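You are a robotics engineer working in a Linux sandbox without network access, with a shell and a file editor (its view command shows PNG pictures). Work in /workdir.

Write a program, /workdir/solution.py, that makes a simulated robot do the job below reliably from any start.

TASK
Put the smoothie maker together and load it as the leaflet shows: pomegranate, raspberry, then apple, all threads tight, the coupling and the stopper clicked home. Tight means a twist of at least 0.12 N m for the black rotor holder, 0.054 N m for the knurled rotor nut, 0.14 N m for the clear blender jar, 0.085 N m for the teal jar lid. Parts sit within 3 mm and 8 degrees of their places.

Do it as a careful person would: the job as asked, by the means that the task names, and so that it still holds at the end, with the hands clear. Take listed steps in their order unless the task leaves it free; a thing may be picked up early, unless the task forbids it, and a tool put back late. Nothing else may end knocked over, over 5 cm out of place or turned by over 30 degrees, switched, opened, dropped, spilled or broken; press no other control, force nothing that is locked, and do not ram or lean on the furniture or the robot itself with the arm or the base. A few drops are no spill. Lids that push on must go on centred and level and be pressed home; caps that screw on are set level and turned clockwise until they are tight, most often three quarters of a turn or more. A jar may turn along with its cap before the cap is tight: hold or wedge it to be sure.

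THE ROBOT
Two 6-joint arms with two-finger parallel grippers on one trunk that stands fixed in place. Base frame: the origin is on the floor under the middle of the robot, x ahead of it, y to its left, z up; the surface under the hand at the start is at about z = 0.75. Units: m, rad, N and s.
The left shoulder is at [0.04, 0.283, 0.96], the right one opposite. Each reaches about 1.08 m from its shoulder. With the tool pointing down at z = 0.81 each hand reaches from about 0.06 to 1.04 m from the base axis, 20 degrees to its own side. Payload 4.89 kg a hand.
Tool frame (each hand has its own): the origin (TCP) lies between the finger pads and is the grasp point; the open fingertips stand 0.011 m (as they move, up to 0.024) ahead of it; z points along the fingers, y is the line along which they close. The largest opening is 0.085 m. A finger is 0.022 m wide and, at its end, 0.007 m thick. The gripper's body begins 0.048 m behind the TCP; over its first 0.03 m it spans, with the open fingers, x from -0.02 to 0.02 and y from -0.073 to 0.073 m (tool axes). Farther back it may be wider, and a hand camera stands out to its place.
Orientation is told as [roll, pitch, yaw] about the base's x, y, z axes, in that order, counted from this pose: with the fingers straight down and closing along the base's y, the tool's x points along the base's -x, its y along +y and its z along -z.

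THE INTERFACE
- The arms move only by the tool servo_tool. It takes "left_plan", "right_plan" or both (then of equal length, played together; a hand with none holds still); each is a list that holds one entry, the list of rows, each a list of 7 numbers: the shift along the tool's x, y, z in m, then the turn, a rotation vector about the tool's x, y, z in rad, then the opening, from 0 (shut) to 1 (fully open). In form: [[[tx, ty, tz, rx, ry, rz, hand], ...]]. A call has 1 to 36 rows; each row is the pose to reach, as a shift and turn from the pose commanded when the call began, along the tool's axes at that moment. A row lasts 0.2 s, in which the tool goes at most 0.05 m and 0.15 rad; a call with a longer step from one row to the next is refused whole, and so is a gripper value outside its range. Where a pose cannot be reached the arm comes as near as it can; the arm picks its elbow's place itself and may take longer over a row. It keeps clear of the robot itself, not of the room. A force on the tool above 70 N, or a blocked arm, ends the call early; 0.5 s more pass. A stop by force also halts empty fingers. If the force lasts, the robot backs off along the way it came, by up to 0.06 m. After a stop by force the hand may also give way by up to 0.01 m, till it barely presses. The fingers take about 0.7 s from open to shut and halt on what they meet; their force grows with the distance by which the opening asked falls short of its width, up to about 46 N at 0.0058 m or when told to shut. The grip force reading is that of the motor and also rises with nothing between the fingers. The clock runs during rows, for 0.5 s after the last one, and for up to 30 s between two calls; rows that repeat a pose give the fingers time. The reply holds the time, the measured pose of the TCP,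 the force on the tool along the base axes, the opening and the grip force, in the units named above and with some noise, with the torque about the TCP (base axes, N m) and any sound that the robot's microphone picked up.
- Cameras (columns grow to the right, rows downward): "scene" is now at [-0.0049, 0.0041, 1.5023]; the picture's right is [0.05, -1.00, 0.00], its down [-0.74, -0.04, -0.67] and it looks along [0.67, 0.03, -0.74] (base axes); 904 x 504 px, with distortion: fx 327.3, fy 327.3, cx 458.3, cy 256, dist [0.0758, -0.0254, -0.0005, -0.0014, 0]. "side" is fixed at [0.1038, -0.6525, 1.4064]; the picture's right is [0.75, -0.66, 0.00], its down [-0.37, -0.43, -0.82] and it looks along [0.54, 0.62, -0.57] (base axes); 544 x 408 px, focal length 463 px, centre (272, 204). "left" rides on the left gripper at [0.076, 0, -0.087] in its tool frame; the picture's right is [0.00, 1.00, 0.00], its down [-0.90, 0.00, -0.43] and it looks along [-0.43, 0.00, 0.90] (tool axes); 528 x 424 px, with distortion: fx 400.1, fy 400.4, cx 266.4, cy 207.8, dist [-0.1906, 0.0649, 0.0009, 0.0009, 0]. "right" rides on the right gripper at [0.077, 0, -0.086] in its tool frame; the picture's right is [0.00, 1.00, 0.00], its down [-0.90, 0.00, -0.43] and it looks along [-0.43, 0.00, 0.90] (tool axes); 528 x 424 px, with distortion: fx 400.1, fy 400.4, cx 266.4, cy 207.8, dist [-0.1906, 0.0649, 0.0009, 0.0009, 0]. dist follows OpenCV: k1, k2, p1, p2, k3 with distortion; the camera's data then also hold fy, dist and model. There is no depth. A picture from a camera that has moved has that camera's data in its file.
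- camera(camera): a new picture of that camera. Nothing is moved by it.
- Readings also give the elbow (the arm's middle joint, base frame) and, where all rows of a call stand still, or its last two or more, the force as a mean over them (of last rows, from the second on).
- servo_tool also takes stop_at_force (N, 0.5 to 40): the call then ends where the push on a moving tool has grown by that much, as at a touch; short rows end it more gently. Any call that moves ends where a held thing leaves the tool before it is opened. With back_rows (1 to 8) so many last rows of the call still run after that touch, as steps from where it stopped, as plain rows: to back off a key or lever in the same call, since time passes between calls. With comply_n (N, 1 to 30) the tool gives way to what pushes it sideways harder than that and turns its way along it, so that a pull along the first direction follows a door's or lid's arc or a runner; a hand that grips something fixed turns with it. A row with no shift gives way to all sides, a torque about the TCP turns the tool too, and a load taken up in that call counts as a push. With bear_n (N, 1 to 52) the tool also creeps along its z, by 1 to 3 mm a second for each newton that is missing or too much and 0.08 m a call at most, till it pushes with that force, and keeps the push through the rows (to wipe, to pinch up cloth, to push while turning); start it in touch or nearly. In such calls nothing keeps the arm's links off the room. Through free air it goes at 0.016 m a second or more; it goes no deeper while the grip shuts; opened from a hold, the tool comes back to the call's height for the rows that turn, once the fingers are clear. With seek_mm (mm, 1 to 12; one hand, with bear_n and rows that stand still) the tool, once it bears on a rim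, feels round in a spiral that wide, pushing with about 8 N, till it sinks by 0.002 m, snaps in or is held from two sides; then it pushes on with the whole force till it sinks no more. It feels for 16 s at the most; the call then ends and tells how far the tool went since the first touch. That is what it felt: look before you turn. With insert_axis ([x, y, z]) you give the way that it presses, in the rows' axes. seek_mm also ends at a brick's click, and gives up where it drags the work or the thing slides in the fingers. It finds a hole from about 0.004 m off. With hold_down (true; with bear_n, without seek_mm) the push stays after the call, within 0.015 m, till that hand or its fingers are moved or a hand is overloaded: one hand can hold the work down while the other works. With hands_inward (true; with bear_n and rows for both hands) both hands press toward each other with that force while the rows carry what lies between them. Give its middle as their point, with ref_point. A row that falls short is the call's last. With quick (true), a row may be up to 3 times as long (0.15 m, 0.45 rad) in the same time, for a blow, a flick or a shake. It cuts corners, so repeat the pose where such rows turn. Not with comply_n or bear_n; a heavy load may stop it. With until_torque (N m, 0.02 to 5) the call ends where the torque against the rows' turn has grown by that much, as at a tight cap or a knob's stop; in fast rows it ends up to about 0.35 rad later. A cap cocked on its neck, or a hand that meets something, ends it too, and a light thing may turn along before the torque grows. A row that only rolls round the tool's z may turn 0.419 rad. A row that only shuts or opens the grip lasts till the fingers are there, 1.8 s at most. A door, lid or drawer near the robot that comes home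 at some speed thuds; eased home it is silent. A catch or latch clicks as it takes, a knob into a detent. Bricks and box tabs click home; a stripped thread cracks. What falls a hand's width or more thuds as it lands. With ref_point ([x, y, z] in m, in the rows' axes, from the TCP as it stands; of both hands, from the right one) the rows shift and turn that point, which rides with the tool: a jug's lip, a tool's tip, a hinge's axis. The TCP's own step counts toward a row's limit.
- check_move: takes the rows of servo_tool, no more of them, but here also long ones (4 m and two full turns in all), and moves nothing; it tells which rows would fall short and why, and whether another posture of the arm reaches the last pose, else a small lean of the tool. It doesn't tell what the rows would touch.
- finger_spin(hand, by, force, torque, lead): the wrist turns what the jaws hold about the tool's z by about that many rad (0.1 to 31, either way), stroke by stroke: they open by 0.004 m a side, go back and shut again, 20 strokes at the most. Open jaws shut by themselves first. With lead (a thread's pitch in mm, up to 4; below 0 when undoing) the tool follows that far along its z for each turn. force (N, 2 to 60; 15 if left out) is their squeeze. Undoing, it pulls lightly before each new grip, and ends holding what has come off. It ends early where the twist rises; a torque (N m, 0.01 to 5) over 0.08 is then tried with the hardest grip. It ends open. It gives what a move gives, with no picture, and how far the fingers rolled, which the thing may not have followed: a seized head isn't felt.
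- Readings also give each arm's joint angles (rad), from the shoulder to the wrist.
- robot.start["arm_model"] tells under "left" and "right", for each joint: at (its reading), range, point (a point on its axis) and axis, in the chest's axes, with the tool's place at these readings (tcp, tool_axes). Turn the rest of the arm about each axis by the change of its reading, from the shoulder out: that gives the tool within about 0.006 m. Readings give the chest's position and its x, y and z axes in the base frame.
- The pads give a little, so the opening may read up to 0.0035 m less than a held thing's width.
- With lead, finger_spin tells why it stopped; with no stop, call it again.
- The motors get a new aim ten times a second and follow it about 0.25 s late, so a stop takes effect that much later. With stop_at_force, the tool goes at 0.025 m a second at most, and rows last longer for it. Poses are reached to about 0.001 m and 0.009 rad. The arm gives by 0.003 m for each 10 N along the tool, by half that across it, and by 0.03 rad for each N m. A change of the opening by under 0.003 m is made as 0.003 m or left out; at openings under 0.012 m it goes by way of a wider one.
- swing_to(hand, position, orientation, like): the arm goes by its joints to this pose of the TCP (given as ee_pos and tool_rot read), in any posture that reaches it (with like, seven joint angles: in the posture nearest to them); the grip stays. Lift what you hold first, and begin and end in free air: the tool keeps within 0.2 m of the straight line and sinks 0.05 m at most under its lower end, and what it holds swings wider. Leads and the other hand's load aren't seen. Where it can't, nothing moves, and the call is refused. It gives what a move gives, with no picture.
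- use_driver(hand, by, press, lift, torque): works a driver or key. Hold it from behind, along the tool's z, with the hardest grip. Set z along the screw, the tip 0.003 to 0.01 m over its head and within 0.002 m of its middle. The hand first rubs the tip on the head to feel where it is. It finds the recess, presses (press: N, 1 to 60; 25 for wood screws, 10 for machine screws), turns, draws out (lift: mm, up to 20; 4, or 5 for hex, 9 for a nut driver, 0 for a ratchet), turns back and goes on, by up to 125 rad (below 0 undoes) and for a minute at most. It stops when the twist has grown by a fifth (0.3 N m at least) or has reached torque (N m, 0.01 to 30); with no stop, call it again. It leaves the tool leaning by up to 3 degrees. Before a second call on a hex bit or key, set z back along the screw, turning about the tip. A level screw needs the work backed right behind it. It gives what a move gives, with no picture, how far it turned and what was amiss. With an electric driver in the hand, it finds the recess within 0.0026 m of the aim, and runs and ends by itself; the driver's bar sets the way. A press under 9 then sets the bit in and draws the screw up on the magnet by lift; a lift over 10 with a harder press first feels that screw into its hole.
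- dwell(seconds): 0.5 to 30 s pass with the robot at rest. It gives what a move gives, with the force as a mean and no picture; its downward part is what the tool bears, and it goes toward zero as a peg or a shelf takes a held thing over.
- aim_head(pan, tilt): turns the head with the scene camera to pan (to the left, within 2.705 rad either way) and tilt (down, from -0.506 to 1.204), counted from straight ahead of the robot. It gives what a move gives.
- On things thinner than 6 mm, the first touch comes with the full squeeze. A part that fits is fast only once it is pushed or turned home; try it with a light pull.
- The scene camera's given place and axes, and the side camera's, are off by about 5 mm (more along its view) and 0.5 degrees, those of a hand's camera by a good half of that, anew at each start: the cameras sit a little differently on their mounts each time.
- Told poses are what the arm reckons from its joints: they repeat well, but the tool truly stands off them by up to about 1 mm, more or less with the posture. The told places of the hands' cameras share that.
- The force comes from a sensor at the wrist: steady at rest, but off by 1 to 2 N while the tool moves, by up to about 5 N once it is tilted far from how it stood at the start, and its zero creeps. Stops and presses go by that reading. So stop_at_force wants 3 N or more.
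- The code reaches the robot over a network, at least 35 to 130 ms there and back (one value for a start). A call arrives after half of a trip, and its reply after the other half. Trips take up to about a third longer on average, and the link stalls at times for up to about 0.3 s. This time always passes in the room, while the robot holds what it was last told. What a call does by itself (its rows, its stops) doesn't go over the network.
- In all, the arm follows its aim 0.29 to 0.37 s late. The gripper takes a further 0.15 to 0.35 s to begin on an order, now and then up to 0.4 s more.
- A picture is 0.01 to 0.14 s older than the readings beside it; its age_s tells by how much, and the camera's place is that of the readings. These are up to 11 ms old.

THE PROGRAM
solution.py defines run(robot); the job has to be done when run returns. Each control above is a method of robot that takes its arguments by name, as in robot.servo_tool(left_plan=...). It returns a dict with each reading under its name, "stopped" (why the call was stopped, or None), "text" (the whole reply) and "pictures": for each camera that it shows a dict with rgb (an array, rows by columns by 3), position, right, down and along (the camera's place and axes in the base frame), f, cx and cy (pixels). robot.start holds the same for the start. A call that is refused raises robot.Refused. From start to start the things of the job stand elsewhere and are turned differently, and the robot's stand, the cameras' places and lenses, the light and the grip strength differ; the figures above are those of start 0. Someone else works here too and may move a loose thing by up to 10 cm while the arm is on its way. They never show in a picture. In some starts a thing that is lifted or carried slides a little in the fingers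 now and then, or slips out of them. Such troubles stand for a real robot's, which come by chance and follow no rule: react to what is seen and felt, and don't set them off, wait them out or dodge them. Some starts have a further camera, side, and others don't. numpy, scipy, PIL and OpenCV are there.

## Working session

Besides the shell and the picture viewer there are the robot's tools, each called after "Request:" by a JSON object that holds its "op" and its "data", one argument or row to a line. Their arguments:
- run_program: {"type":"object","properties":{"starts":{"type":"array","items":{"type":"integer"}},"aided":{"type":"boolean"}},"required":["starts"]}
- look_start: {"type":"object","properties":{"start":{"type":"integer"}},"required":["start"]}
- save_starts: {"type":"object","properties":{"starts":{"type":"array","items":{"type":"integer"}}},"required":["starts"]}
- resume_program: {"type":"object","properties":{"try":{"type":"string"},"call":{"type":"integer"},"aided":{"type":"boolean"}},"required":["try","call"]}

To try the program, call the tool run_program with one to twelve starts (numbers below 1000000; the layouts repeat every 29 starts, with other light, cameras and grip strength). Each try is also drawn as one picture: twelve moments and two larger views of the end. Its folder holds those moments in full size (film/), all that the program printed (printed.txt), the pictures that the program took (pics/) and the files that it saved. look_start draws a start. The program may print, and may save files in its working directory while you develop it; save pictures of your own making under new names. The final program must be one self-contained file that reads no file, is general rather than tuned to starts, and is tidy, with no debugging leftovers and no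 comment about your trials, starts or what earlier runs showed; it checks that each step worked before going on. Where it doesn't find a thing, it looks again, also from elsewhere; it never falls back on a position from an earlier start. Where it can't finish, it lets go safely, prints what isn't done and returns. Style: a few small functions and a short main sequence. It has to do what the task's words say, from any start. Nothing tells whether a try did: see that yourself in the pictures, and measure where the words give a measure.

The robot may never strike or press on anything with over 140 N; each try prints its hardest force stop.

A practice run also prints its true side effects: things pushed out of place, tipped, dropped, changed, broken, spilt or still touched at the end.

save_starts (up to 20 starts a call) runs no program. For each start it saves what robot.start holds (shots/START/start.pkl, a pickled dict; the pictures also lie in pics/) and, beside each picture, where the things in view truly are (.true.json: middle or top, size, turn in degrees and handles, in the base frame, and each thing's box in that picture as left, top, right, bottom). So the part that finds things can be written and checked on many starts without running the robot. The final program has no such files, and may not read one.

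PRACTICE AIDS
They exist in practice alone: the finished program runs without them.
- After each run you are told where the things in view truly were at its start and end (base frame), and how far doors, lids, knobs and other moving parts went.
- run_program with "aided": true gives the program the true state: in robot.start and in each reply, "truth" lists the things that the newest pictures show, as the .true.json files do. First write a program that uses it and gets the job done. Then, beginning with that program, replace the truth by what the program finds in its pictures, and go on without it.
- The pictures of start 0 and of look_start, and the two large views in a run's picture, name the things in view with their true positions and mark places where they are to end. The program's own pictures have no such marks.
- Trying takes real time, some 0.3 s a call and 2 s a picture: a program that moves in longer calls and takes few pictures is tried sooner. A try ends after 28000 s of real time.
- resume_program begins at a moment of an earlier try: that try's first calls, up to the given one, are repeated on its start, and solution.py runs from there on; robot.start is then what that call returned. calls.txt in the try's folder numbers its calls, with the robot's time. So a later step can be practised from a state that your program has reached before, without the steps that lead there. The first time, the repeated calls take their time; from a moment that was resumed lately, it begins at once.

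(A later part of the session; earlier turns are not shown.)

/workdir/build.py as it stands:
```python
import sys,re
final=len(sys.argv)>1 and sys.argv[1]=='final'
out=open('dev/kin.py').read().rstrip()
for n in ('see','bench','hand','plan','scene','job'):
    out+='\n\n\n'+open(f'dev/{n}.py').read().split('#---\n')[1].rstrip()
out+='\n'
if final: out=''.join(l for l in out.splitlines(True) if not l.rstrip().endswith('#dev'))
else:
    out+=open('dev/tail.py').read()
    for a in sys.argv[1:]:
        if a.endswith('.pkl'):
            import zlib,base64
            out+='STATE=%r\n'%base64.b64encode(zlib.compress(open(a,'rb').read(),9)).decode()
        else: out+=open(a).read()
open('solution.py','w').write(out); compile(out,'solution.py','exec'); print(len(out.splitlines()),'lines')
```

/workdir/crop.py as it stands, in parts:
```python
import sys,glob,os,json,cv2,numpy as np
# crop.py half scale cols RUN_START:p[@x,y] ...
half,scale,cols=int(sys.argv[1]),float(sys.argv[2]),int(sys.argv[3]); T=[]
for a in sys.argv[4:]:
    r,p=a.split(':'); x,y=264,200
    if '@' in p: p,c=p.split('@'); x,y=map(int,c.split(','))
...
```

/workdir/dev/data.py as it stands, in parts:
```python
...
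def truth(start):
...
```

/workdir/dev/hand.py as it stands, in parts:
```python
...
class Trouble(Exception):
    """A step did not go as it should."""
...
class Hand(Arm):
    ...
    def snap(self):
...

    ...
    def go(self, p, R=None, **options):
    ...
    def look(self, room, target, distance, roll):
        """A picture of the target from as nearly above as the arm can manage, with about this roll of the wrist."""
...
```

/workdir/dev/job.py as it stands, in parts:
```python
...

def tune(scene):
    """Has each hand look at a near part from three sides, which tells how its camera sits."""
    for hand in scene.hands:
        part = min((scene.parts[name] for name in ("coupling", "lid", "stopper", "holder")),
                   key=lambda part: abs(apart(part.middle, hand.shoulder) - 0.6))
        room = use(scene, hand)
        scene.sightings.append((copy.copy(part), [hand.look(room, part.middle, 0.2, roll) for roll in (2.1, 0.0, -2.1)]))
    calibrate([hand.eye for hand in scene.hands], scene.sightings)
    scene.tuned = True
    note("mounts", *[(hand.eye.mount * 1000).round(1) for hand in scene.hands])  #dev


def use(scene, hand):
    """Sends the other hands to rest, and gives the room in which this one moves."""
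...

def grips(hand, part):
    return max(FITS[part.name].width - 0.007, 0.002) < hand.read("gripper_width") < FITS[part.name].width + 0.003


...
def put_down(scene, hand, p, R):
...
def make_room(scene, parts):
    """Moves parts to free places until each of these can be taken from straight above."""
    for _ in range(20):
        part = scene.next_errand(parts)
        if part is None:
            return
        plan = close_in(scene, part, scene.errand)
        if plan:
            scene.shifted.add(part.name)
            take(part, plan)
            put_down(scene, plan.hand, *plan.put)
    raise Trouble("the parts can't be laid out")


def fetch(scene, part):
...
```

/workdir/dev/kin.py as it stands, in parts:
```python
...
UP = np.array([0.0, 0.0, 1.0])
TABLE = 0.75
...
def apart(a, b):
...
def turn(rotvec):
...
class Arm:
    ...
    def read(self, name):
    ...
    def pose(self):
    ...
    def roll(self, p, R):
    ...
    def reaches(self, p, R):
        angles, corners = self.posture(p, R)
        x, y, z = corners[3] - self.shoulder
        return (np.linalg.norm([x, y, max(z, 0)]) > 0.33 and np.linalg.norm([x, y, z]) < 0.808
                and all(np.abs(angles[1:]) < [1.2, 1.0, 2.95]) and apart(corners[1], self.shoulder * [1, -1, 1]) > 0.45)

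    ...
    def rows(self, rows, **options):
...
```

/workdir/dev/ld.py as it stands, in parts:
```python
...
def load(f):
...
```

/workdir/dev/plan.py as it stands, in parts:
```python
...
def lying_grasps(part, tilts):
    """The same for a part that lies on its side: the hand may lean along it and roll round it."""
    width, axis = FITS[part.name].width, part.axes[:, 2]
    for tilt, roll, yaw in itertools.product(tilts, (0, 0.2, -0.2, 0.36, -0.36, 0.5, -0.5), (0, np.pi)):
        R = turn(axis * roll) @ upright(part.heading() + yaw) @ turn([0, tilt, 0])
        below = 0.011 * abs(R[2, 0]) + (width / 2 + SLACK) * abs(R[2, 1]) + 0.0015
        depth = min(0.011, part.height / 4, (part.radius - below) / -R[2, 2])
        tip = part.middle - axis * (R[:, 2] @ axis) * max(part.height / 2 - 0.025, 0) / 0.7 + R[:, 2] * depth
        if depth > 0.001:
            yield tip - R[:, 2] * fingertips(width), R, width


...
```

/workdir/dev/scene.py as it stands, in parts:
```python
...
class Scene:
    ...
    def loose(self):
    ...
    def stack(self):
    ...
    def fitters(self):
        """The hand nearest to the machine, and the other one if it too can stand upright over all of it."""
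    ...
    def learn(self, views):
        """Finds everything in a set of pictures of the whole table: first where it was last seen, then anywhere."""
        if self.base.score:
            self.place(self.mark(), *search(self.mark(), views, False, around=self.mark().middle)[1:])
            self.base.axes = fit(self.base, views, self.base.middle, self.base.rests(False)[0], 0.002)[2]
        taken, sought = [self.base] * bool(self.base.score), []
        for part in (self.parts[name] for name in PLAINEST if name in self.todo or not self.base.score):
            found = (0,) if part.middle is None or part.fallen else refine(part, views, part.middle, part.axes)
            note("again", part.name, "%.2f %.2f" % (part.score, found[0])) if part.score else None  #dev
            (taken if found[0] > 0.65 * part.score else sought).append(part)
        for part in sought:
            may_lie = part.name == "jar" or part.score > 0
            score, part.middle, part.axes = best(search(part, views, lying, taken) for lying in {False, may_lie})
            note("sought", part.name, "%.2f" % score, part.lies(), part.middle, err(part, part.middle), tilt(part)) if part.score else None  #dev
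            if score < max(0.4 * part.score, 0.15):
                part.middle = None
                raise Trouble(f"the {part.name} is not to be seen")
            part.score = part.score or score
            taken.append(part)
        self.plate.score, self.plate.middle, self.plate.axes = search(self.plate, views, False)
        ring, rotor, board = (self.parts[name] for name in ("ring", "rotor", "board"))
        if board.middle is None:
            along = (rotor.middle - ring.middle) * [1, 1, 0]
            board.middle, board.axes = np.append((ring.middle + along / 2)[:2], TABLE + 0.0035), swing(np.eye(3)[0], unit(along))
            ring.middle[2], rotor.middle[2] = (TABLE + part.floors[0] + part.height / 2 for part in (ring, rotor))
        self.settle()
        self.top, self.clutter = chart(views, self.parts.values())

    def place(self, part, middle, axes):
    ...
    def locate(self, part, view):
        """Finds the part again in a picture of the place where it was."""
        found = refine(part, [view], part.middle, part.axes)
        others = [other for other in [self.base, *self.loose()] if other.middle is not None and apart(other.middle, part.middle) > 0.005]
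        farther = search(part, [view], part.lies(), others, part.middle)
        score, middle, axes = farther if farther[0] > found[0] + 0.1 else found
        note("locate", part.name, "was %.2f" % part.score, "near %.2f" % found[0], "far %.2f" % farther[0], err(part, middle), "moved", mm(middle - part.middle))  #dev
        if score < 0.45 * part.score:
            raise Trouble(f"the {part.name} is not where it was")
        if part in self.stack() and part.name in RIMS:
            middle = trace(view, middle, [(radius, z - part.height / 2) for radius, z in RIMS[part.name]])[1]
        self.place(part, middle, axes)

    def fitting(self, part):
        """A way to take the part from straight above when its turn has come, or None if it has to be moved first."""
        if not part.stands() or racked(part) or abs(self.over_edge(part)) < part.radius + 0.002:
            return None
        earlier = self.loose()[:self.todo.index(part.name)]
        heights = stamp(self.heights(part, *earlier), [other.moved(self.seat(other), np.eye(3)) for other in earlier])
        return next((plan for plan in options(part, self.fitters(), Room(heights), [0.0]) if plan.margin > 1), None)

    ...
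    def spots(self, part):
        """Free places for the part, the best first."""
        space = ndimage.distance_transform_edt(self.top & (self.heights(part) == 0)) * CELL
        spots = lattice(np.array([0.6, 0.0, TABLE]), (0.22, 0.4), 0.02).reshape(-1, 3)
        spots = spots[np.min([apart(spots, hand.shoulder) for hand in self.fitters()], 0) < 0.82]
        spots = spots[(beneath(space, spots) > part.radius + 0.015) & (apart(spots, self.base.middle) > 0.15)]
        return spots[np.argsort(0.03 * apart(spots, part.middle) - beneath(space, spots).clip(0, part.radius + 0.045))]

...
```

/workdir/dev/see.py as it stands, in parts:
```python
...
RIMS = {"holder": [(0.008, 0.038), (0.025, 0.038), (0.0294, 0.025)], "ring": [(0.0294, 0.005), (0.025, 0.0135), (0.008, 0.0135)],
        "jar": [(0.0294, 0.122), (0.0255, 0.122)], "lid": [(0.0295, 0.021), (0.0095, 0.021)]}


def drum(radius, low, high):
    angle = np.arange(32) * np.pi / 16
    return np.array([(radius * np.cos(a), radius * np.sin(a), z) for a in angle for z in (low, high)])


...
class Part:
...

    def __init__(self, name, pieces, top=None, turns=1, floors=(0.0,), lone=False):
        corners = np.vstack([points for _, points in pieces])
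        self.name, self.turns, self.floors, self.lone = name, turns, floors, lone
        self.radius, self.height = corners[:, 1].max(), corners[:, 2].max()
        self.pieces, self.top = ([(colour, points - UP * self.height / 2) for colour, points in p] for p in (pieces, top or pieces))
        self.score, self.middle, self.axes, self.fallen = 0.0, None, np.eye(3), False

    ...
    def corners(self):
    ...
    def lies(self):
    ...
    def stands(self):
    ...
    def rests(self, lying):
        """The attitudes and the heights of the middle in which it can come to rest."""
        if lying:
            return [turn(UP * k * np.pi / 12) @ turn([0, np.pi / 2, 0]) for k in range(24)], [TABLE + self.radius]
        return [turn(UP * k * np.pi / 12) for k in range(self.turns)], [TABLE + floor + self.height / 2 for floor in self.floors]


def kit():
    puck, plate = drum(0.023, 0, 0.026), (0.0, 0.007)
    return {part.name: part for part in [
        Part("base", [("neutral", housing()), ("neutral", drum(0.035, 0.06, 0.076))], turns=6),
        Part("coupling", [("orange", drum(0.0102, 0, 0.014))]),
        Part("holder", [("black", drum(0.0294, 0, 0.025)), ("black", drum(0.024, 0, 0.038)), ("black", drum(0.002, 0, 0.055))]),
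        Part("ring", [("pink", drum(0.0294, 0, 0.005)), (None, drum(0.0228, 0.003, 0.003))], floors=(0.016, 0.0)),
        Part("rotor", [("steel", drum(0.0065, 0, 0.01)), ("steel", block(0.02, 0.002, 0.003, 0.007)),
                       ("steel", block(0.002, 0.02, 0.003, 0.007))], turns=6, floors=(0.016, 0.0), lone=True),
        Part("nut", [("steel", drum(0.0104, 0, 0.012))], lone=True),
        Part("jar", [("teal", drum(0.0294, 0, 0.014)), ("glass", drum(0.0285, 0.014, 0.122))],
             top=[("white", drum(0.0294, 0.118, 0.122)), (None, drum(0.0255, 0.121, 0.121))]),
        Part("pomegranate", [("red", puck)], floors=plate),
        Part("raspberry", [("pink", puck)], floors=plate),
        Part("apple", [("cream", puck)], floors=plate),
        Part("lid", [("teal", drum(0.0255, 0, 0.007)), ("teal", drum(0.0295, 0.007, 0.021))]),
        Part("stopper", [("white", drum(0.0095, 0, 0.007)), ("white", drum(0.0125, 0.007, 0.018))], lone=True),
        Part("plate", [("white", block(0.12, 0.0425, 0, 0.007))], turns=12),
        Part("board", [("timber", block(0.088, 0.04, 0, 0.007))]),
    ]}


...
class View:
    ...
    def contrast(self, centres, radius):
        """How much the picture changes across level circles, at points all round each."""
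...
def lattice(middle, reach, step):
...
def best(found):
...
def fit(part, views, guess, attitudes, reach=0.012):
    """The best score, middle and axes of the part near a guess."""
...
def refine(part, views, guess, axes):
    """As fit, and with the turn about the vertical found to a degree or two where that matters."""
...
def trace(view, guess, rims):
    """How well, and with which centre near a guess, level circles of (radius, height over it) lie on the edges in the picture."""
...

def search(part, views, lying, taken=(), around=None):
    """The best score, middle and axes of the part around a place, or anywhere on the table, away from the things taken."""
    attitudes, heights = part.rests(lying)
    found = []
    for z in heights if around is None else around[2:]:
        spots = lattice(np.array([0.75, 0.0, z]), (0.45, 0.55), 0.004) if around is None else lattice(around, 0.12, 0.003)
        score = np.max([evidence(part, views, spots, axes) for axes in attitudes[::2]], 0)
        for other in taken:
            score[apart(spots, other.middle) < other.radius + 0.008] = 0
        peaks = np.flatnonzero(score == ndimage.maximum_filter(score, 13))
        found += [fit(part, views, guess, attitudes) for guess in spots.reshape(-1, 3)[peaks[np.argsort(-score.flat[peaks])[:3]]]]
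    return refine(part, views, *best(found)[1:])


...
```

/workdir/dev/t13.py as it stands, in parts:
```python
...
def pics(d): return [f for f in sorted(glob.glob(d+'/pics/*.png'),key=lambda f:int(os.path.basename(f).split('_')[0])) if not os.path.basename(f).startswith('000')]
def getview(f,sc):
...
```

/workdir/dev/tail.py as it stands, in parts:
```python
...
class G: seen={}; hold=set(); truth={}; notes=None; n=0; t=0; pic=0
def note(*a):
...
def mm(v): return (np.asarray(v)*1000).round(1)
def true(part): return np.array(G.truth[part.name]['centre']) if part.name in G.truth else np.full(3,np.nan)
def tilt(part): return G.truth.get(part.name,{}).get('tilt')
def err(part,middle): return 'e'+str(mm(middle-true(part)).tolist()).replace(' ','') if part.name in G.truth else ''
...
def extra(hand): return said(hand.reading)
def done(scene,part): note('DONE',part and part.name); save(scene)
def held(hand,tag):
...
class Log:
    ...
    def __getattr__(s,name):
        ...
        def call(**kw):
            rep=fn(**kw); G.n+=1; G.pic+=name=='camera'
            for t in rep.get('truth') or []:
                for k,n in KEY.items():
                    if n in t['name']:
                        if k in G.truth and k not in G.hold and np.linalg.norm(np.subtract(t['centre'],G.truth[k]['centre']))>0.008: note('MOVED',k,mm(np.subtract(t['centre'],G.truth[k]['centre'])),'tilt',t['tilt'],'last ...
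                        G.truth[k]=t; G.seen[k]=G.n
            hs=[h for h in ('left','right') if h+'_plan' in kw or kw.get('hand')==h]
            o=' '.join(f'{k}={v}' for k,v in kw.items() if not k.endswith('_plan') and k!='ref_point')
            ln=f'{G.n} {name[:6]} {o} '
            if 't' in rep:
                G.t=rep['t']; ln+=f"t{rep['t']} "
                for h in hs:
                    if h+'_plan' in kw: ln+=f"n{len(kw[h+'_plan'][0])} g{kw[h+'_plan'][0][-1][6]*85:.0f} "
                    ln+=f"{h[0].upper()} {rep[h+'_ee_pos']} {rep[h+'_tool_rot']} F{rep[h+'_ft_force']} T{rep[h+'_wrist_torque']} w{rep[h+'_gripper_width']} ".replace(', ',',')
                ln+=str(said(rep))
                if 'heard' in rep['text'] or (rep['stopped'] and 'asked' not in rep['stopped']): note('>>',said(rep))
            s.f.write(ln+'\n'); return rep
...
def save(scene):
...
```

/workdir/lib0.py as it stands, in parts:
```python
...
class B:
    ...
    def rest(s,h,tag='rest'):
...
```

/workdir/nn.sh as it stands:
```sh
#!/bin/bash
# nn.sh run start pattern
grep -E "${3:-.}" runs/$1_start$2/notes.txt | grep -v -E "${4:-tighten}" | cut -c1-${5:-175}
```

```bash
cd /workdir && python3 - <<'E'
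import pickle,glob
for f in sorted(glob.glob('runs/059_start7/scene*.pkl')):
    d=pickle.load(open(f,'rb')); print(f,d['truth']['base']['centre'],d['truth']['base']['yaw'],d['parts']['base'][1].round(3))
for r in sorted(glob.glob('runs/054_start*')):
    L=sorted(glob.glob(r+'/scene*.pkl'),key=lambda f:int(f.split('scene')[-1][:-4]))
    print(r,[(pickle.load(open(f,'rb'))['truth']['base']['centre'][:2],pickle.load(open(f,'rb'))['truth']['base']['yaw']) for f in (L[0],L[-1])])
E
./nn.sh 059 7 'hover|put' xxx 110 | head -30; awk '{print}' runs/059_start7/log.txt | python3 -c "
import sys,re
for l in sys.stdin:
    m=re.search(r'F\[([^\]]*)\]',l)
    if m and max(abs(float(x)) for x in m.group(1).split(','))>3.5: print(l[:150].rstrip())"
```

```text
runs/059_start7/scene176.pkl [0.702, 0.107, 0.788] 160.0 [0.706 0.108 0.788]
runs/059_start7/scene422.pkl [0.702, 0.107, 0.788] 160.0 [0.706 0.108 0.788]
runs/059_start7/scene471.pkl [0.702, 0.107, 0.788] 160.0 [0.706 0.108 0.788]
runs/059_start7/scene500.pkl [0.702, 0.107, 0.788] 160.0 [0.706 0.108 0.788]
runs/059_start7/scene569.pkl [0.702, 0.107, 0.788] 160.0 [0.706 0.108 0.788]
runs/054_start1 [([0.817, -0.03], 82.0), ([0.82, -0.034], 73.0)]
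runs/054_start10 [([0.69, -0.096], 85.0), ([0.69, -0.096], 84.0)]
runs/054_start12 [([0.801, -0.088], -103.0), ([0.798, -0.088], -109.0)]
runs/054_start14 [([0.766, -0.16], -89.0), ([0.766, -0.162], -89.0)]
runs/054_start2 [([0.828, -0.04], -3.0), ([0.83, -0.039], -7.0)]
runs/054_start23 [([0.798, -0.004], -70.0), ([0.8, 0.0], -75.0)]
runs/054_start24 [([0.804, -0.017], -95.0), ([0.805, -0.016], -97.0)]
runs/054_start28 [([0.851, -0.05], -35.0), ([0.823, -0.062], -36.0)]
runs/054_start4 [([0.839, 0.055], -91.0), ([0.831, 0.06], -96.0)]
runs/054_start6 [([0.776, 0.021], -91.0), ([0.776, 0.021], -92.0)]
[75 t187 p24] hover holder left m 4 tilt 0.180 score 0.71 [0.6,0.6,0.0] e[1.3,2.0,0.5]
[85 t203 p26] put holder [0.2,0.6,0.5]
[96 t220 p28] hover ring left m 4 tilt 0.500 score 0.56 [0.0,0.9,0.0] e[0.5,1.6,0.5]
[106 t236 p30] put ring [0.1,0.2,-4.0]
[117 t251 p32] hover rotor left m 4 tilt 0.460 score 0.63 [-0.3,0.6,0.0] e[0.4,2.4,0.0]
[127 t267 p34] put rotor [-0.3,0.2,-0.9]
[140 t299 p36] hover raspberry right m 4 tilt 0.330 score 0.75 [-0.6,-0.0,0.0] e[-0.7,-1.1,0.0]
[150 t314 p38] put raspberry [0.9,0.5,0.8]
[164 t346 p40] hover jar left m 4 tilt 0.580 score 0.45 [0.9,-0.6,0.0] e[2.4,0.0,0.4]
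[174 t366 p42] put jar [0.3,-0.0,-0.8]
[191 t399 p45] hover raspberry right m 4 tilt 0.580 score 0.49 [0.3,0.6,0.0] e[-0.4,-0.0,0.0]
[201 t419 p47] put raspberry [-0.4,-0.1,0.0]
[216 t439 p50] hover raspberry right m 4 tilt 0.580 score 0.37 [1.8,1.8,0.0] e[0.5,0.6,0.0]
[226 t458 p52] put raspberry [0.4,0.4,3.0]
[245 t484 p56] hover apple right m 4 tilt 0.580 score 0.49 [0.3,0.9,0.0] e[-1.0,-0.1,0.0]
[255 t503 p58] put apple [-0.1,0.2,0.1]
[270 t522 p61] hover apple right m 4 tilt 0.580 score 0.45 [5.1,-0.6,0.0] e[4.6,-1.7,0.0]
[280 t541 p63] put apple [0.3,-0.2,0.6]
[300 t573 p67] hover pomegranate right m 4 tilt 0.580 score 0.41 [5.1,-9.3,0.0] e[5.3,-10.0,0.0]
[309 t587 p69] hover pomegranate right m 4 tilt 0.580 score 0.39 [6.6,-11.1,0.0] e[6.5,-11.8,0.0]
[319 t606 p71] put pomegranate [0.5,0.3,0.4]
[334 t627 p74] hover pomegranate right m 4 tilt 0.650 score 0.11 [-0.3,12.0,0.0] e[-1.3,11.4,0.0]
[343 t641 p76] hover pomegranate right m 4 tilt 0.600 score 0.11 [-1.2,12.0,0.0] e[-2.0,11.1,0.0]
[354 t662 p78] put pomegranate [-0.0,-0.3,0.9]
[374 t693 p82] hover lid right m 4 tilt 0.580 score 0.62 [-6.6,11.1,0.0] e[-6.7,9.7,0.5]
[383 t708 p84] hover lid right m 4 tilt 0.580 score 0.63 [-6.6,10.5,0.0] e[-7.0,9.4,0.5]
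[393 t727 p86] put lid [0.3,-0.1,-0.5]
[408 t744 p89] hover lid right m 4 tilt 0.650 score 0.59 [6.3,1.5,0.0] e[6.4,1.3,-0.5]
[417 t758 p91] hover lid right m 4 tilt 0.650 score 0.54 [6.3,1.2,0.0] e[6.4,1.3,-0.5]
[444 t814 p95] hover coupling right m 4 tilt 0.580 score 0.76 [-0.3,1.2,0.0] e[-0.4,-0.5,0.0]
198 servo_  t414.9 n27 g0 R [0.7068,-0.209,0.846] [-0.007,0.953,1.038] F[1.2,2.5,-3.7] T[-0.51,0.28,0.04] w0.046
248 servo_  t491.2 n1 g0 R [0.7752,-0.0615,0.7757] [0.0,-0.621,1.567] F[-0.6,-1.6,3.9] T[0.21,-0.05,-0.03] w0.046
317 servo_  t603.6 n4 g0 R [0.7034,-0.3076,0.8015] [-0.003,0.946,1.309] F[1.7,4.0,-3.0] T[-0.57,0.2,-0.03] w0.0455
354 servo_ stop_at_force=4 t661.8 n11 g0 R [0.6931,-0.3306,0.7735] [0.004,0.953,-2.16] F[0.3,-3.6,1.8] T[0.14,0.14,0.25] w0.046 ["stopped in row 9 (ri
357 servo_  t665.2 n1 g57 R [0.671,-0.3645,0.8365] [-0.003,0.946,-2.168] F[-0.3,-3.8,0.4] T[0.25,0.03,0.19] w0.0575
```

```bash
cd /workdir && python3 - <<'E'
def sub(f,a,b,n=1):
    s=open(f).read(); assert s.count(a)==1,(f,a,s.count(a)); open(f,'w').write(s.replace(a,b))
K,S,H,P,C,J=(f'dev/{n}.py' for n in ('kin','see','hand','plan','scene','job'))
sub(K,'apart(corners[1], self.shoulder * [1, -1, 1]) > 0.45)','corners[1] @ [0.6, self.sign, 0] > 0)')
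sub(C,'''        spots = spots[np.min([apart(spots, hand.shoulder) for hand in self.fitters()], 0) < 0.82]
''','''        spots = spots[np.any([(apart(spots, hand.shoulder) < 0.82) & (spots @ [0.5, hand.sign, 0] > 0) for hand in self.fitters()], 0)]
''')
sub(P,'min(0.011, part.height / 4,','min(0.011, 0.4 * part.height,')
T='dev/tail.py'
sub(T,"""                        if k in G.truth and k not in G.hold and np.linalg.norm(np.subtract(t['centre'],G.truth[k]['centre']))>0.008: note('MOVED',k,mm(np.subtract(t['centre'],G.truth[k]['centre'])),'tilt',t['tilt'],'last seen',G.seen.get(k),'at',t['centre'])
""","""                        if k in G.truth and k not in G.hold and np.linalg.norm(np.subtract(t['centre'],G.truth[k]['centre']))>0.0016: note('MOVED',k,mm(np.subtract(t['centre'],G.truth[k]['centre'])),'tilt',t['tilt'],'last seen',G.seen.get(k),'at',t['centre'])
""")
sub(T,"def done(scene,part): note('DONE',part and part.name); save(scene)","def done(scene,part): note('DONE',part and part.name); save(scene); G.hold={p.name for p in scene.stack()[1:]}")
E
cd dev && cat > t15.py <<'E'
from t13 import *
import collections
FR={'coupling':.004,'nut':.003,'stopper':.0093,'lid':.019,'raspberry':.01,'apple':.01,'pomegranate':.01}
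out=collections.defaultdict(list)
for d in sorted(glob.glob('../runs/059_start*')):
    sc,_=load(sorted(glob.glob(d+'/scene*.pkl'))[0]); P=pics(d)
    for l in open(d+'/notes.txt'):
        w=l.split()
        if w[3]!='SHOT': continue
        v=getview(P[int(w[2][1:-1])-1],sc); part=sc.parts[w[4]]; g=np.array(json.loads(w[6])); r=[]
        for lying in (True,False):
            att,hs=part.rests(lying); s,m,a=fit(part,[v],np.append(g[:2],hs[0]),att,.03); s,m,a=refine(part,[v],m,a); r.append(s)
        ro,m2=trace(v,m,[(part.radius,part.height*.35)])
        f=np.median(v.contrast(lattice(m+UP*part.height/2,.002,.0004).reshape(-1,1,3),FR[part.name]),-1).max()
        out[w[4],w[5]].append('%+.2f/%.2f/%.3f'%(r[1]-r[0],ro,f))
for k in sorted(out): print('%-12s'%k[0][:11],k[1],' '.join(out[k]))
E
python3 t15.py
```

```text
apple        I +0.31/0.48/0.012 +0.32/0.62/0.022 +0.33/0.70/0.011 +0.31/0.73/0.025 +0.31/0.59/0.013 +0.32/0.64/0.009
apple        L -0.22/0.44/0.048 -0.22/0.35/0.035 -0.21/0.34/0.037 -0.18/0.32/0.036 -0.21/0.30/0.043 -0.23/0.35/0.018 -0.21/0.32/0.024
apple        U +0.18/0.68/0.073 +0.21/0.63/0.092 +0.13/0.66/0.064 +0.22/0.73/0.077 +0.20/0.61/0.067 +0.19/0.60/0.081
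coupling     I +0.19/0.94/1.302 +0.18/0.92/1.073 +0.18/0.94/1.339 +0.18/0.91/1.239
coupling     L -0.15/0.66/0.088 -0.14/0.63/0.085 -0.14/0.69/0.097 -0.15/0.70/0.091 -0.15/0.67/0.140 -0.14/0.59/0.086
coupling     U +0.16/0.94/0.178 +0.16/0.84/0.160 +0.12/0.94/0.199 +0.15/0.95/0.227 +0.15/0.88/0.180 +0.17/0.94/0.182
lid          I +0.36/0.94/0.023 +0.35/0.94/0.018 +0.27/0.52/0.316 +0.25/0.54/0.418 +0.29/0.67/0.295
lid          L -0.40/0.27/0.080 -0.39/0.27/0.069 -0.39/0.24/0.093 -0.38/0.24/0.070
lid          U -0.00/0.16/0.015 -0.27/0.27/0.100 +0.34/0.98/0.029 +0.35/0.97/0.037 +0.34/0.87/0.012 +0.34/0.84/0.017
nut          I +0.18/0.65/0.898 +0.20/0.69/0.731 +0.17/0.70/1.043 +0.16/0.67/0.846 +0.19/0.62/0.655
nut          L -0.12/0.52/0.312 -0.07/0.63/0.294 -0.07/0.56/0.202 -0.11/0.42/0.456 -0.12/0.45/0.346
nut          U +0.17/0.74/0.023 +0.06/0.79/0.042 +0.17/0.71/0.022 +0.19/0.65/0.029 +0.09/0.84/0.021 +0.16/0.68/0.012
pomegranate  I +0.28/0.98/0.056 +0.25/0.99/0.072 +0.03/0.94/0.084 +0.20/0.93/0.037 +0.30/0.97/0.039 +0.29/0.96/0.029
pomegranate  L -0.11/0.49/0.172 -0.11/0.52/0.169 -0.11/0.50/0.125 -0.12/0.45/0.175 -0.13/0.46/0.118 -0.13/0.47/0.139
pomegranate  U +0.23/0.97/0.329 +0.22/0.97/0.405 +0.23/0.98/0.317 +0.20/0.92/0.311 +0.18/0.90/0.190 +0.25/0.94/0.339
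raspberry    I +0.31/0.97/0.029 +0.32/0.99/0.041 +0.30/0.99/0.032 +0.02/0.95/0.032 +0.23/0.93/0.036
raspberry    L -0.20/0.47/0.101 -0.17/0.45/0.118 -0.16/0.45/0.144 -0.17/0.45/0.109 -0.17/0.41/0.130 -0.22/0.50/0.077
raspberry    U +0.29/0.98/0.234 +0.32/0.99/0.252 +0.15/0.99/0.121 +0.33/0.98/0.195 +0.33/0.95/0.203 +0.17/0.92/0.181
stopper      I +0.04/0.86/0.102 +0.04/0.79/0.130 +0.01/0.65/0.113 +0.08/0.84/0.172 +0.00/0.75/0.170
stopper      L -0.04/0.63/0.050 -0.11/0.53/0.082 +0.03/0.78/0.026 -0.11/0.53/0.126 -0.11/0.59/0.108 -0.08/0.51/0.089
stopper      U +0.15/0.89/0.014 +0.14/0.93/0.023 +0.15/0.93/0.014 +0.10/0.93/0.018 +0.15/0.96/0.022 +0.07/0.95/0.014 +0.17/0.92/0.011
```

```bash
cd /workdir && grep "SHOT stopper" runs/059_start28/notes.txt | cut -c1-100; A=$(for s in 28 4 2; do grep "SHOT stopper" runs/059_start$s/notes.txt | sed -E "s/.* p([0-9]+)\].*/059_$s:\1@264,150/"; done); python3 crop.py 70 1.5 6 $A
```

```text
[601 t1111 p128] SHOT stopper U [0.7203,-0.0691,0.759] tilt 0 e[0.3,0.9,0.0]
[626 t1155 p133] SHOT stopper L [0.5199,-0.2403,0.7625] tilt 0 e[-200.1,-170.3,3.5]
[651 t1205 p138] SHOT stopper I [0.5207,-0.2405,0.759] tilt 0 e[-199.3,-170.5,0.0]
```

View /workdir/v/a.png

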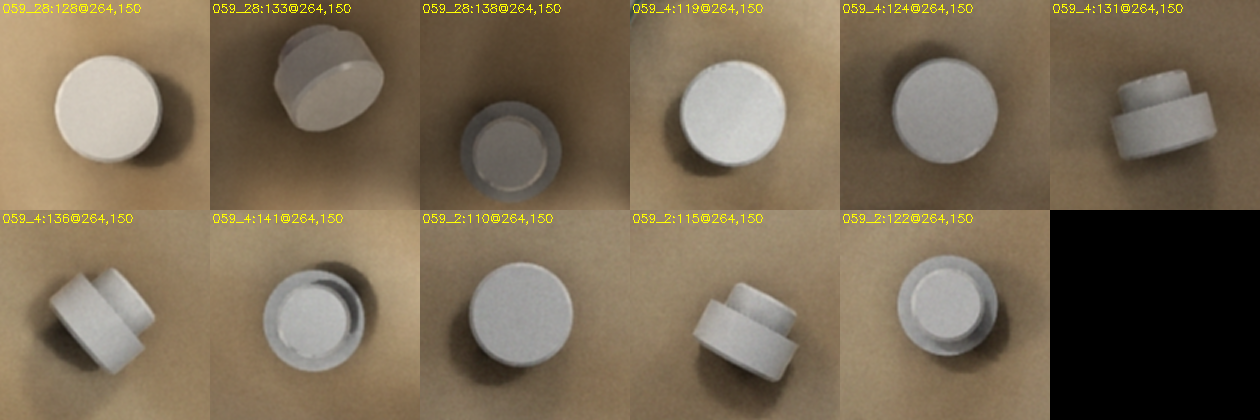

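```bash
cd /workdir && python3 - <<'E'
def sub(f,a,b,n=1):
    s=open(f).read(); assert s.count(a)==1,(f,a,s.count(a)); open(f,'w').write(s.replace(a,b))
K,S,H,P,C,J=(f'dev/{n}.py' for n in ('kin','see','hand','plan','scene','job'))
sub(S,'''"lid": [(0.0295, 0.021), (0.0095, 0.021)]}
''','''"lid": [(0.0295, 0.021), (0.0095, 0.021)]}
# For the parts whose outline doesn't tell which way up they are: the radius of a circle that is plain on one face and marked
# on the other, the least contrast of the marking, and whether that is on the top (bits of fruit) or below (a bore, a step).
FACES = {"coupling": (0.004, 0.5, False), "nut": (0.003, 0.2, False), "lid": (0.019, 0.11, False), "stopper": (0.0093, 0.05, False),
         "pomegranate": (0.01, 0.125, True), "raspberry": (0.01, 0.07, True), "apple": (0.01, 0.04, True)}
OVER = np.diag([1.0, -1.0, -1.0])
''')
sub(S,'floors=(0.0,), lone=False):','floors=(0.0,), leans=(np.pi / 2,), lone=False):')
sub(S,'self.name, self.turns, self.floors, self.lone = name, turns, floors, lone','self.name, self.turns, self.floors, self.leans, self.lone = name, turns, floors, leans, lone')
sub(S,'''            return [turn(UP * k * np.pi / 12) @ turn([0, np.pi / 2, 0]) for k in range(24)], [TABLE + self.radius]''',
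'''            return [turn(UP * k * np.pi / 12) @ turn([0, lean, 0]) for lean in self.leans for k in range(24)], [TABLE + self.radius]''')
sub(S,'0.06, 0.076))], turns=6)','0.06, 0.076))], turns=6, leans=())')
sub(S,'floors=(0.016, 0.0)),','floors=(0.016, 0.0), leans=()),')
sub(S,'turns=6, floors=(0.016, 0.0), lone=True)','turns=6, floors=(0.016, 0.0), leans=(), lone=True)')
sub(S,'0.007, 0.018))], lone=True)','0.007, 0.018))], leans=(np.pi / 2, 1.05), lone=True)')
sub(C,'may_lie = part.name == "jar" or part.score > 0','may_lie = part.name == "jar" or bool(part.score and part.leans)')
sub(S,'def search(','''def upside_down(part, view):
    radius, least, on_top = FACES[part.name]
    spots = lattice(part.middle + UP * part.height / 2, 0.002, 0.0004).reshape(-1, 1, 3)
    note("face", part.name, "%.3f" % np.median(view.contrast(spots, radius), -1).max(), least)  #dev
    return (np.median(view.contrast(spots, radius), -1).max() > least) != on_top


def search(''')
sub(C,'''        if part in self.stack() and part.name in RIMS:
''','''        if part.name in FACES and axes[:, 2] @ part.axes[:, 2] < 0:
            axes = axes @ OVER
        if part in self.stack() and part.name in RIMS:
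''')
sub(C,'''    def fitting(self, part):''','''    def examine(self, part, view):
        """Tells from a close picture how a fallen part has come to rest. Which end of a lying one is its top stays open."""
        found = [refine(part, [view], *fit(part, [view], np.append(part.middle[:2], heights[0]), attitudes, 0.03)[1:])
                 for attitudes, heights in map(part.rests, (False, True))]
        self.place(part, *best(found)[1:])
        if part.stands() and upside_down(part, view):
            part.axes = part.axes @ OVER
        note("EXAMINED", part.name, "%.2f %.2f" % (found[0][0], found[1][0]), "seen %.0f" % np.degrees(np.arccos(part.axes[2, 2].clip(-1, 1))), "true", tilt(part), err(part, part.middle))  #dev
        part.fallen = part.lies()

    def fitting(self, part):''')
sub(J,'''def grips(hand, part):''','''def look_close(scene, part):
    if part.fallen and part.name in FACES:
        hand = min(scene.hands, key=lambda hand: apart(hand.shoulder, part.middle))
        scene.examine(part, hand.look(use(scene, hand), part.middle, 0.15, hand.roll(*hand.pose())))


def grips(hand, part):''')
sub(J,'''            put_down(scene, plan.hand, *plan.put)
''','''            put_down(scene, plan.hand, *plan.put)
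            if part.stands():
                look_close(scene, part)
''')
sub(J,'''        tune(scene)
''','''        tune(scene)
    for part in scene.loose():
        look_close(scene, part)
''')
E
cat > dev/x4.py <<'E'

_aim=aim; DROPPED=set(); RNG=np.random.default_rng()
def aim(scene,hand,part):
    if part.name not in DROPPED:
        DROPPED.add(part.name); p,R=hand.pose(); a=RNG.uniform(0,6.28)
        hand.go(p+UP*RNG.uniform(.08,.2)); p,R=hand.pose()
        Q=turn(np.array([np.cos(a),np.sin(a),0])*RNG.uniform(0,.45))@R
        if hand.reaches(p,Q): hand.go(p,Q)
        hand.opening=float(hand.read('gripper_width'))+.01; hand.rows([np.zeros(6)]*8); hand.snap()
        note('DROP',part.name,'h %.2f'%(p[2]-TABLE),'tilt',tilt(part),mm(true(part)-p))
        raise Trouble('dropped for practice')
    return _aim(scene,hand,part)
E
python3 build.py dev/x4.py
```

```text
1309 lines
```

Request:
{"op": "run_program", "data": {
  "starts": [7,3,16,20],
  "aided": true
}}

```text
start 7: the program ran to its end; ended at 978 s after 537 calls; force stops 0; side effects: none; picture: runs/060_start7/film.png
truly, at the start (base frame, m): white motor base middle [0.706, 0.107, 0.788], turned 164.0 degrees; pink sealing ring middle [0.93, 0.229, 0.768], turned -100.0 degrees; steel rotor middle [1.02, 0.214, 0.771], turned -100.0 degrees; frozen pomegranate puck middle [0.934, -0.265, 0.763], turned -99.0 degrees; frozen raspberry puck middle [0.962, -0.051, 0.763], turned -126.0 degrees; frozen apple puck middle [0.777, -0.053, 0.763], turned 75.0 degrees; orange drive coupling middle [0.742, 0.013, 0.757], turned -179.0 degrees; black rotor holder middle [0.927, 0.08, 0.777], turned -103.0 degrees; knurled rotor nut middle [0.677, -0.134, 0.756], turned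 -158.0 degrees; clear blender jar middle [0.817, 0.279, 0.779], turned 156.0 degrees; teal jar lid middle [0.673, -0.039, 0.76], turned -14.0 degrees; white stopper middle [0.863, -0.103, 0.759], turned 69.0 degrees; red bottle cap middle [0.78, -0.345, 0.758], turned -90.0 degrees; pink bottle cap middle [0.78, -0.415, 0.758], turned -90.0 degrees; pink bottle cap middle [0.845, -0.345, 0.758], turned -90.0 degrees; yellow bottle cap middle [0.845, -0.415, 0.758], turned -90.0 degrees
truly, at the end (base frame, m): white motor base middle [0.706, 0.107, 0.788], turned 164.0 degrees; pink sealing ring middle [0.601, 0.221, 0.752], turned -108.0 degrees; steel rotor middle [0.539, 0.14, 0.755], turned -111.0 degrees; frozen pomegranate puck middle [0.934, -0.265, 0.763], turned -99.0 degrees; frozen raspberry puck middle [0.701, -0.22, 0.763], turned -172.0 degrees; frozen apple puck middle [0.6, -0.119, 0.763], turned 75.0 degrees; orange drive coupling middle [0.706, 0.107, 0.823], turned -129.0 degrees; black rotor holder middle [0.587, 0.017, 0.777], turned -118.0 degrees; knurled rotor nut middle [0.68, -0.139, 0.756], turned -158.0 degrees; clear blender jar middle [0.819, 0.241, 0.811], turned 172.0 degrees; teal jar lid middle [0.6, -0.22, 0.76], turned -30.0 degrees; white stopper middle [0.863, -0.103, 0.759], turned 69.0 degrees
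Trouble: dropped for practice
Trouble: the fingers met something beside the coupling
Trouble: the right hand was stopped: it fell short
Trouble: no way to take the coupling
Not done: coupling, holder, ring, rotor, nut, jar, pomegranate, raspberry, apple, lid, stopper

start 3: the program ran to its end; ended at 560 s after 265 calls; force stops 0; side effects: none; picture: runs/060_start3/film.png
truly, at the start (base frame, m): white motor base middle [0.767, -0.001, 0.788], turned -91.0 degrees; pink sealing ring middle [0.815, 0.223, 0.768], turned -99.0 degrees; steel rotor middle [0.905, 0.21, 0.771], turned -99.0 degrees; frozen pomegranate puck middle [0.903, -0.233, 0.763], turned 11.0 degrees; frozen raspberry puck middle [0.599, -0.038, 0.763], turned -103.0 degrees; frozen apple puck middle [0.754, -0.153, 0.77], turned -109.0 degrees; orange drive coupling middle [0.735, 0.198, 0.757], turned -37.0 degrees; black rotor holder middle [0.527, 0.159, 0.777], turned -57.0 degrees; knurled rotor nut middle [0.857, 0.135, 0.756], turned 39.0 degrees; clear blender jar middle [0.907, 0.035, 0.779], turned -94.0 degrees; teal jar lid middle [0.643, 0.104, 0.76], turned -128.0 degrees; white stopper middle [0.767, 0.12, 0.759], turned 159.0 degrees; red bottle cap middle [0.68, -0.295, 0.758], turned -90.0 degrees; pink bottle cap middle [0.68, -0.365, 0.758], turned -90.0 degrees; pink bottle cap middle [0.745, -0.295, 0.758], turned -90.0 degrees; small drying board middle [0.857, 0.217, 0.76], turned -99.0 degrees
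truly, at the end (base frame, m): white motor base middle [0.767, -0.001, 0.788], turned -91.0 degrees; pink sealing ring middle [0.704, 0.281, 0.752], turned -122.0 degrees; steel rotor middle [0.903, 0.21, 0.771], turned -99.0 degrees; frozen pomegranate puck middle [0.903, -0.233, 0.763], turned 11.0 degrees; frozen raspberry puck middle [0.599, -0.038, 0.763], turned -103.0 degrees; frozen apple puck middle [0.62, -0.222, 0.763], turned -108.0 degrees; orange drive coupling middle [0.499, 0.261, 0.757], turned 44.0 degrees; black rotor holder middle [0.527, 0.159, 0.777], turned -57.0 degrees; knurled rotor nut middle [0.857, 0.135, 0.756], turned 39.0 degrees; clear blender jar middle [0.601, 0.239, 0.811], turned -169.0 degrees; teal jar lid middle [0.643, 0.104, 0.76], turned -128.0 degrees; white stopper middle [0.767, 0.12, 0.759], turned 159.0 degrees
Trouble: dropped for practice
Trouble: the right hand finds no way
Trouble: the right hand was stopped: it fell short
Trouble: the right hand was stopped: it fell short
Not done: coupling, holder, ring, rotor, nut, jar, pomegranate, raspberry, apple, lid, stopper

start 16: the program ran to its end; ended at 1468 s after 847 calls; force stops 0; side effects: none; picture: runs/060_start16/film.png
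truly, at the start (base frame, m): white motor base middle [0.775, 0.048, 0.788], turned 176.0 degrees; pink sealing ring middle [0.762, 0.312, 0.768], turned -88.0 degrees; steel rotor middle [0.853, 0.316, 0.771], turned -88.0 degrees; frozen pomegranate puck middle [0.767, -0.159, 0.763], turned 141.0 degrees; frozen raspberry puck middle [0.88, 0.042, 0.763], turned -29.0 degrees; frozen apple puck middle [0.833, -0.067, 0.77], turned 89.0 degrees; orange drive coupling middle [0.592, 0.073, 0.757], turned 66.0 degrees; black rotor holder middle [0.891, 0.185, 0.777], turned -179.0 degrees; knurled rotor nut middle [0.652, 0.193, 0.756], turned 171.0 degrees; clear blender jar middle [0.621, 0.357, 0.779], turned -57.0 degrees; teal jar lid middle [0.966, 0.319, 0.76], turned -4.0 degrees; white stopper middle [0.667, 0.084, 0.759], turned 35.0 degrees; small drying board middle [0.805, 0.314, 0.76], turned -88.0 degrees; red bottle cap middle [0.68, -0.245, 0.758], turned -90.0 degrees; pink bottle cap middle [0.68, -0.315, 0.758], turned -90.0 degrees; pink bottle cap middle [0.745, -0.245, 0.758], turned -90.0 degrees
truly, at the end (base frame, m): white motor base middle [0.775, 0.048, 0.788], turned 176.0 degrees; pink sealing ring middle [0.762, 0.199, 0.752], turned -161.0 degrees; steel rotor middle [0.851, 0.315, 0.771], turned -88.0 degrees; frozen pomegranate puck middle [0.62, -0.161, 0.763], turned 144.0 degrees; frozen raspberry puck middle [0.621, -0.02, 0.763], turned -44.0 degrees; frozen apple puck middle [0.541, -0.081, 0.763], turned 93.0 degrees; orange drive coupling middle [0.775, 0.048, 0.823], turned 33.0 degrees; black rotor holder middle [0.891, 0.185, 0.777], turned -179.0 degrees; knurled rotor nut middle [0.652, 0.193, 0.756], turned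 171.0 degrees; clear blender jar middle [0.619, 0.319, 0.811], turned 55.0 degrees; teal jar lid middle [0.564, 0.232, 0.76], turned -16.0 degrees; white stopper middle [0.667, 0.084, 0.759], turned 35.0 degrees
Trouble: the parts can't be laid out
Trouble: the left hand was stopped: stopped in row 2 (left hand): the held thing left the tool; the commanded pose is now the measured one
Trouble: dropped for practice
Trouble: the left hand was stopped: it fell short
Not done: coupling, holder, ring, rotor, nut, jar, pomegranate, raspberry, apple, lid, stopper

start 20: the program ran to its end; ended at 574 s after 294 calls; force stops 0; side effects: none; picture: runs/060_start20/film.png
truly, at the start (base frame, m): white motor base middle [0.507, 0.021, 0.788], turned -174.0 degrees; pink sealing ring middle [0.708, 0.132, 0.768], turned -108.0 degrees; steel rotor middle [0.794, 0.104, 0.771], turned -108.0 degrees; frozen pomegranate puck middle [0.627, -0.214, 0.77], turned -129.0 degrees; frozen raspberry puck middle [0.867, -0.197, 0.763], turned 81.0 degrees; frozen apple puck middle [0.63, -0.379, 0.763], turned -124.0 degrees; orange drive coupling middle [0.571, 0.121, 0.757], turned -123.0 degrees; black rotor holder middle [0.584, -0.12, 0.777], turned -114.0 degrees; knurled rotor nut middle [0.856, -0.041, 0.756], turned 127.0 degrees; clear blender jar middle [0.722, -0.019, 0.779], turned -107.0 degrees; teal jar lid middle [0.833, -0.121, 0.76], turned -89.0 degrees; white stopper middle [0.756, -0.132, 0.759], turned -43.0 degrees; long white plate middle [0.699, -0.25, 0.753], turned -103.0 degrees; red bottle cap middle [0.63, -0.445, 0.758], turned -90.0 degrees; pink bottle cap middle [0.695, -0.445, 0.758], turned -90.0 degrees; pomegranate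 shot bottle middle [0.77, -0.445, 0.79], turned -90.0 degrees
truly, at the end (base frame, m): white motor base middle [0.507, 0.021, 0.788], turned -174.0 degrees; pink sealing ring middle [0.457, -0.122, 0.752], turned -153.0 degrees; steel rotor middle [0.793, 0.105, 0.771], turned -108.0 degrees; frozen pomegranate puck middle [0.501, -0.22, 0.763], turned -128.0 degrees; frozen raspberry puck middle [0.867, -0.197, 0.763], turned 81.0 degrees; frozen apple puck middle [0.63, -0.379, 0.763], turned -124.0 degrees; orange drive coupling middle [0.287, 0.241, 0.77], turned 152.0 degrees; black rotor holder middle [0.584, -0.12, 0.777], turned -114.0 degrees; knurled rotor nut middle [0.856, -0.041, 0.756], turned 127.0 degrees; clear blender jar middle [0.72, -0.019, 0.811], turned 178.0 degrees; teal jar lid middle [0.833, -0.121, 0.76], turned -89.0 degrees; white stopper middle [0.756, -0.132, 0.759], turned -43.0 degrees
Trouble: dropped for practice
Trouble: the coupling is not to be seen
Trouble: the coupling is not to be seen
Trouble: the coupling is not to be seen
Not done: coupling, holder, ring, rotor, nut, jar, pomegranate, raspberry, apple, lid, stopper
```

```bash
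cd /workdir; for s in 7 3 16 20; do echo "== $s"; tail -1 runs/060_start$s/printed.txt; ./nn.sh 060 $s 'TROUBLE|DROP|EXAM|MOVED' 'for practice' 150; done
```

```text
== 7
Not done: coupling, holder, ring, rotor, nut, jar, pomegranate, raspberry, apple, lid, stopper
[120 t255 p32] MOVED board [-2.0,-2.0,0.0] tilt 0 last seen 119 at [0.97, 0.219, 0.76]
[196 t405 p46] DROP coupling h 0.24 tilt 90 [-25.0,-53.0,-226.0]
[242 t497 p63] EXAMINED coupling 0.69 0.82 seen 90 true 90 e[-0.3,-0.8,0.2]
[351 t656 p84] EXAMINED coupling 0.60 0.46 seen 180 true 180 e[-0.3,-0.6,0.0]
[383 t710 p90] MOVED holder [4.0,-1.0,0.0] tilt 0 last seen 382 at [0.585, 0.019, 0.777]
[383 t714 p90] TROUBLE the fingers met something beside the coupling ['prepare', 'make_room', 'take']
[434 t808 p108] MOVED holder [2.0,-2.0,0.0] tilt 0 last seen 433 at [0.587, 0.017, 0.777]
[488 t892 p115] TROUBLE the right hand was stopped: it fell short ['mount', 'is_home', '<genexpr>', 'probe', 'go']
[531 t965 p131] TROUBLE no way to take the coupling ['prepare', 'make_room', 'next_errand']
== 3
Not done: coupling, holder, ring, rotor, nut, jar, pomegranate, raspberry, apple, lid, stopper
[77 t196 p24] MOVED rotor [-2.0,0.0,0.0] tilt 0 last seen 76 at [0.903, 0.21, 0.771]
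[160 t356 p40] DROP coupling h 0.16 tilt 90 [-300.8,128.1,-153.3]
[206 t450 p57] EXAMINED coupling 0.69 0.84 seen 90 true 90 e[-1.8,0.2,0.2]
[250 t544 p65] TROUBLE the right hand finds no way ['prepare', 'make_room', 'look_close', 'use', 'travel']
[255 t550 p65] TROUBLE the right hand was stopped: it fell short ['prepare', 'withdraw', 'go']
[260 t555 p65] TROUBLE the right hand was stopped: it fell short ['prepare', 'withdraw', 'go']
== 16
Not done: coupling, holder, ring, rotor, nut, jar, pomegranate, raspberry, apple, lid, stopper
[78 t191 p24] MOVED rotor [-2.0,-1.0,0.0] tilt 0 last seen 77 at [0.851, 0.315, 0.771]
[504 t837 p104] TROUBLE the parts can't be laid out ['prepare', 'make_room']
[624 t1026 p135] TROUBLE the left hand was stopped: stopped in row 2 (left hand): the held thing left the tool; the commanded pose is now the measured
[715 t1204 p161] DROP coupling h 0.22 tilt 180 [92.7,-87.4,-211.1]
[762 t1312 p178] EXAMINED coupling 0.77 0.60 seen 180 true 180 e[0.9,0.3,0.0]
[839 t1451 p191] TROUBLE the left hand was stopped: it fell short ['mount', 'is_home', '<genexpr>', 'probe', 'go']
== 20
Not done: coupling, holder, ring, rotor, nut, jar, pomegranate, raspberry, apple, lid, stopper
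[78 t194 p24] MOVED rotor [-2.0,1.0,0.0] tilt 0 last seen 77 at [0.793, 0.105, 0.771]
[162 t347 p40] DROP coupling h 0.23 tilt 90 [-284.6,118.0,-209.5]
[206 t421 p56] TROUBLE the coupling is not to be seen ['prepare', 'survey', 'learn']
[247 t491 p72] TROUBLE the coupling is not to be seen ['prepare', 'survey', 'learn']
[288 t562 p88] TROUBLE the coupling is not to be seen ['prepare', 'survey', 'learn']
```

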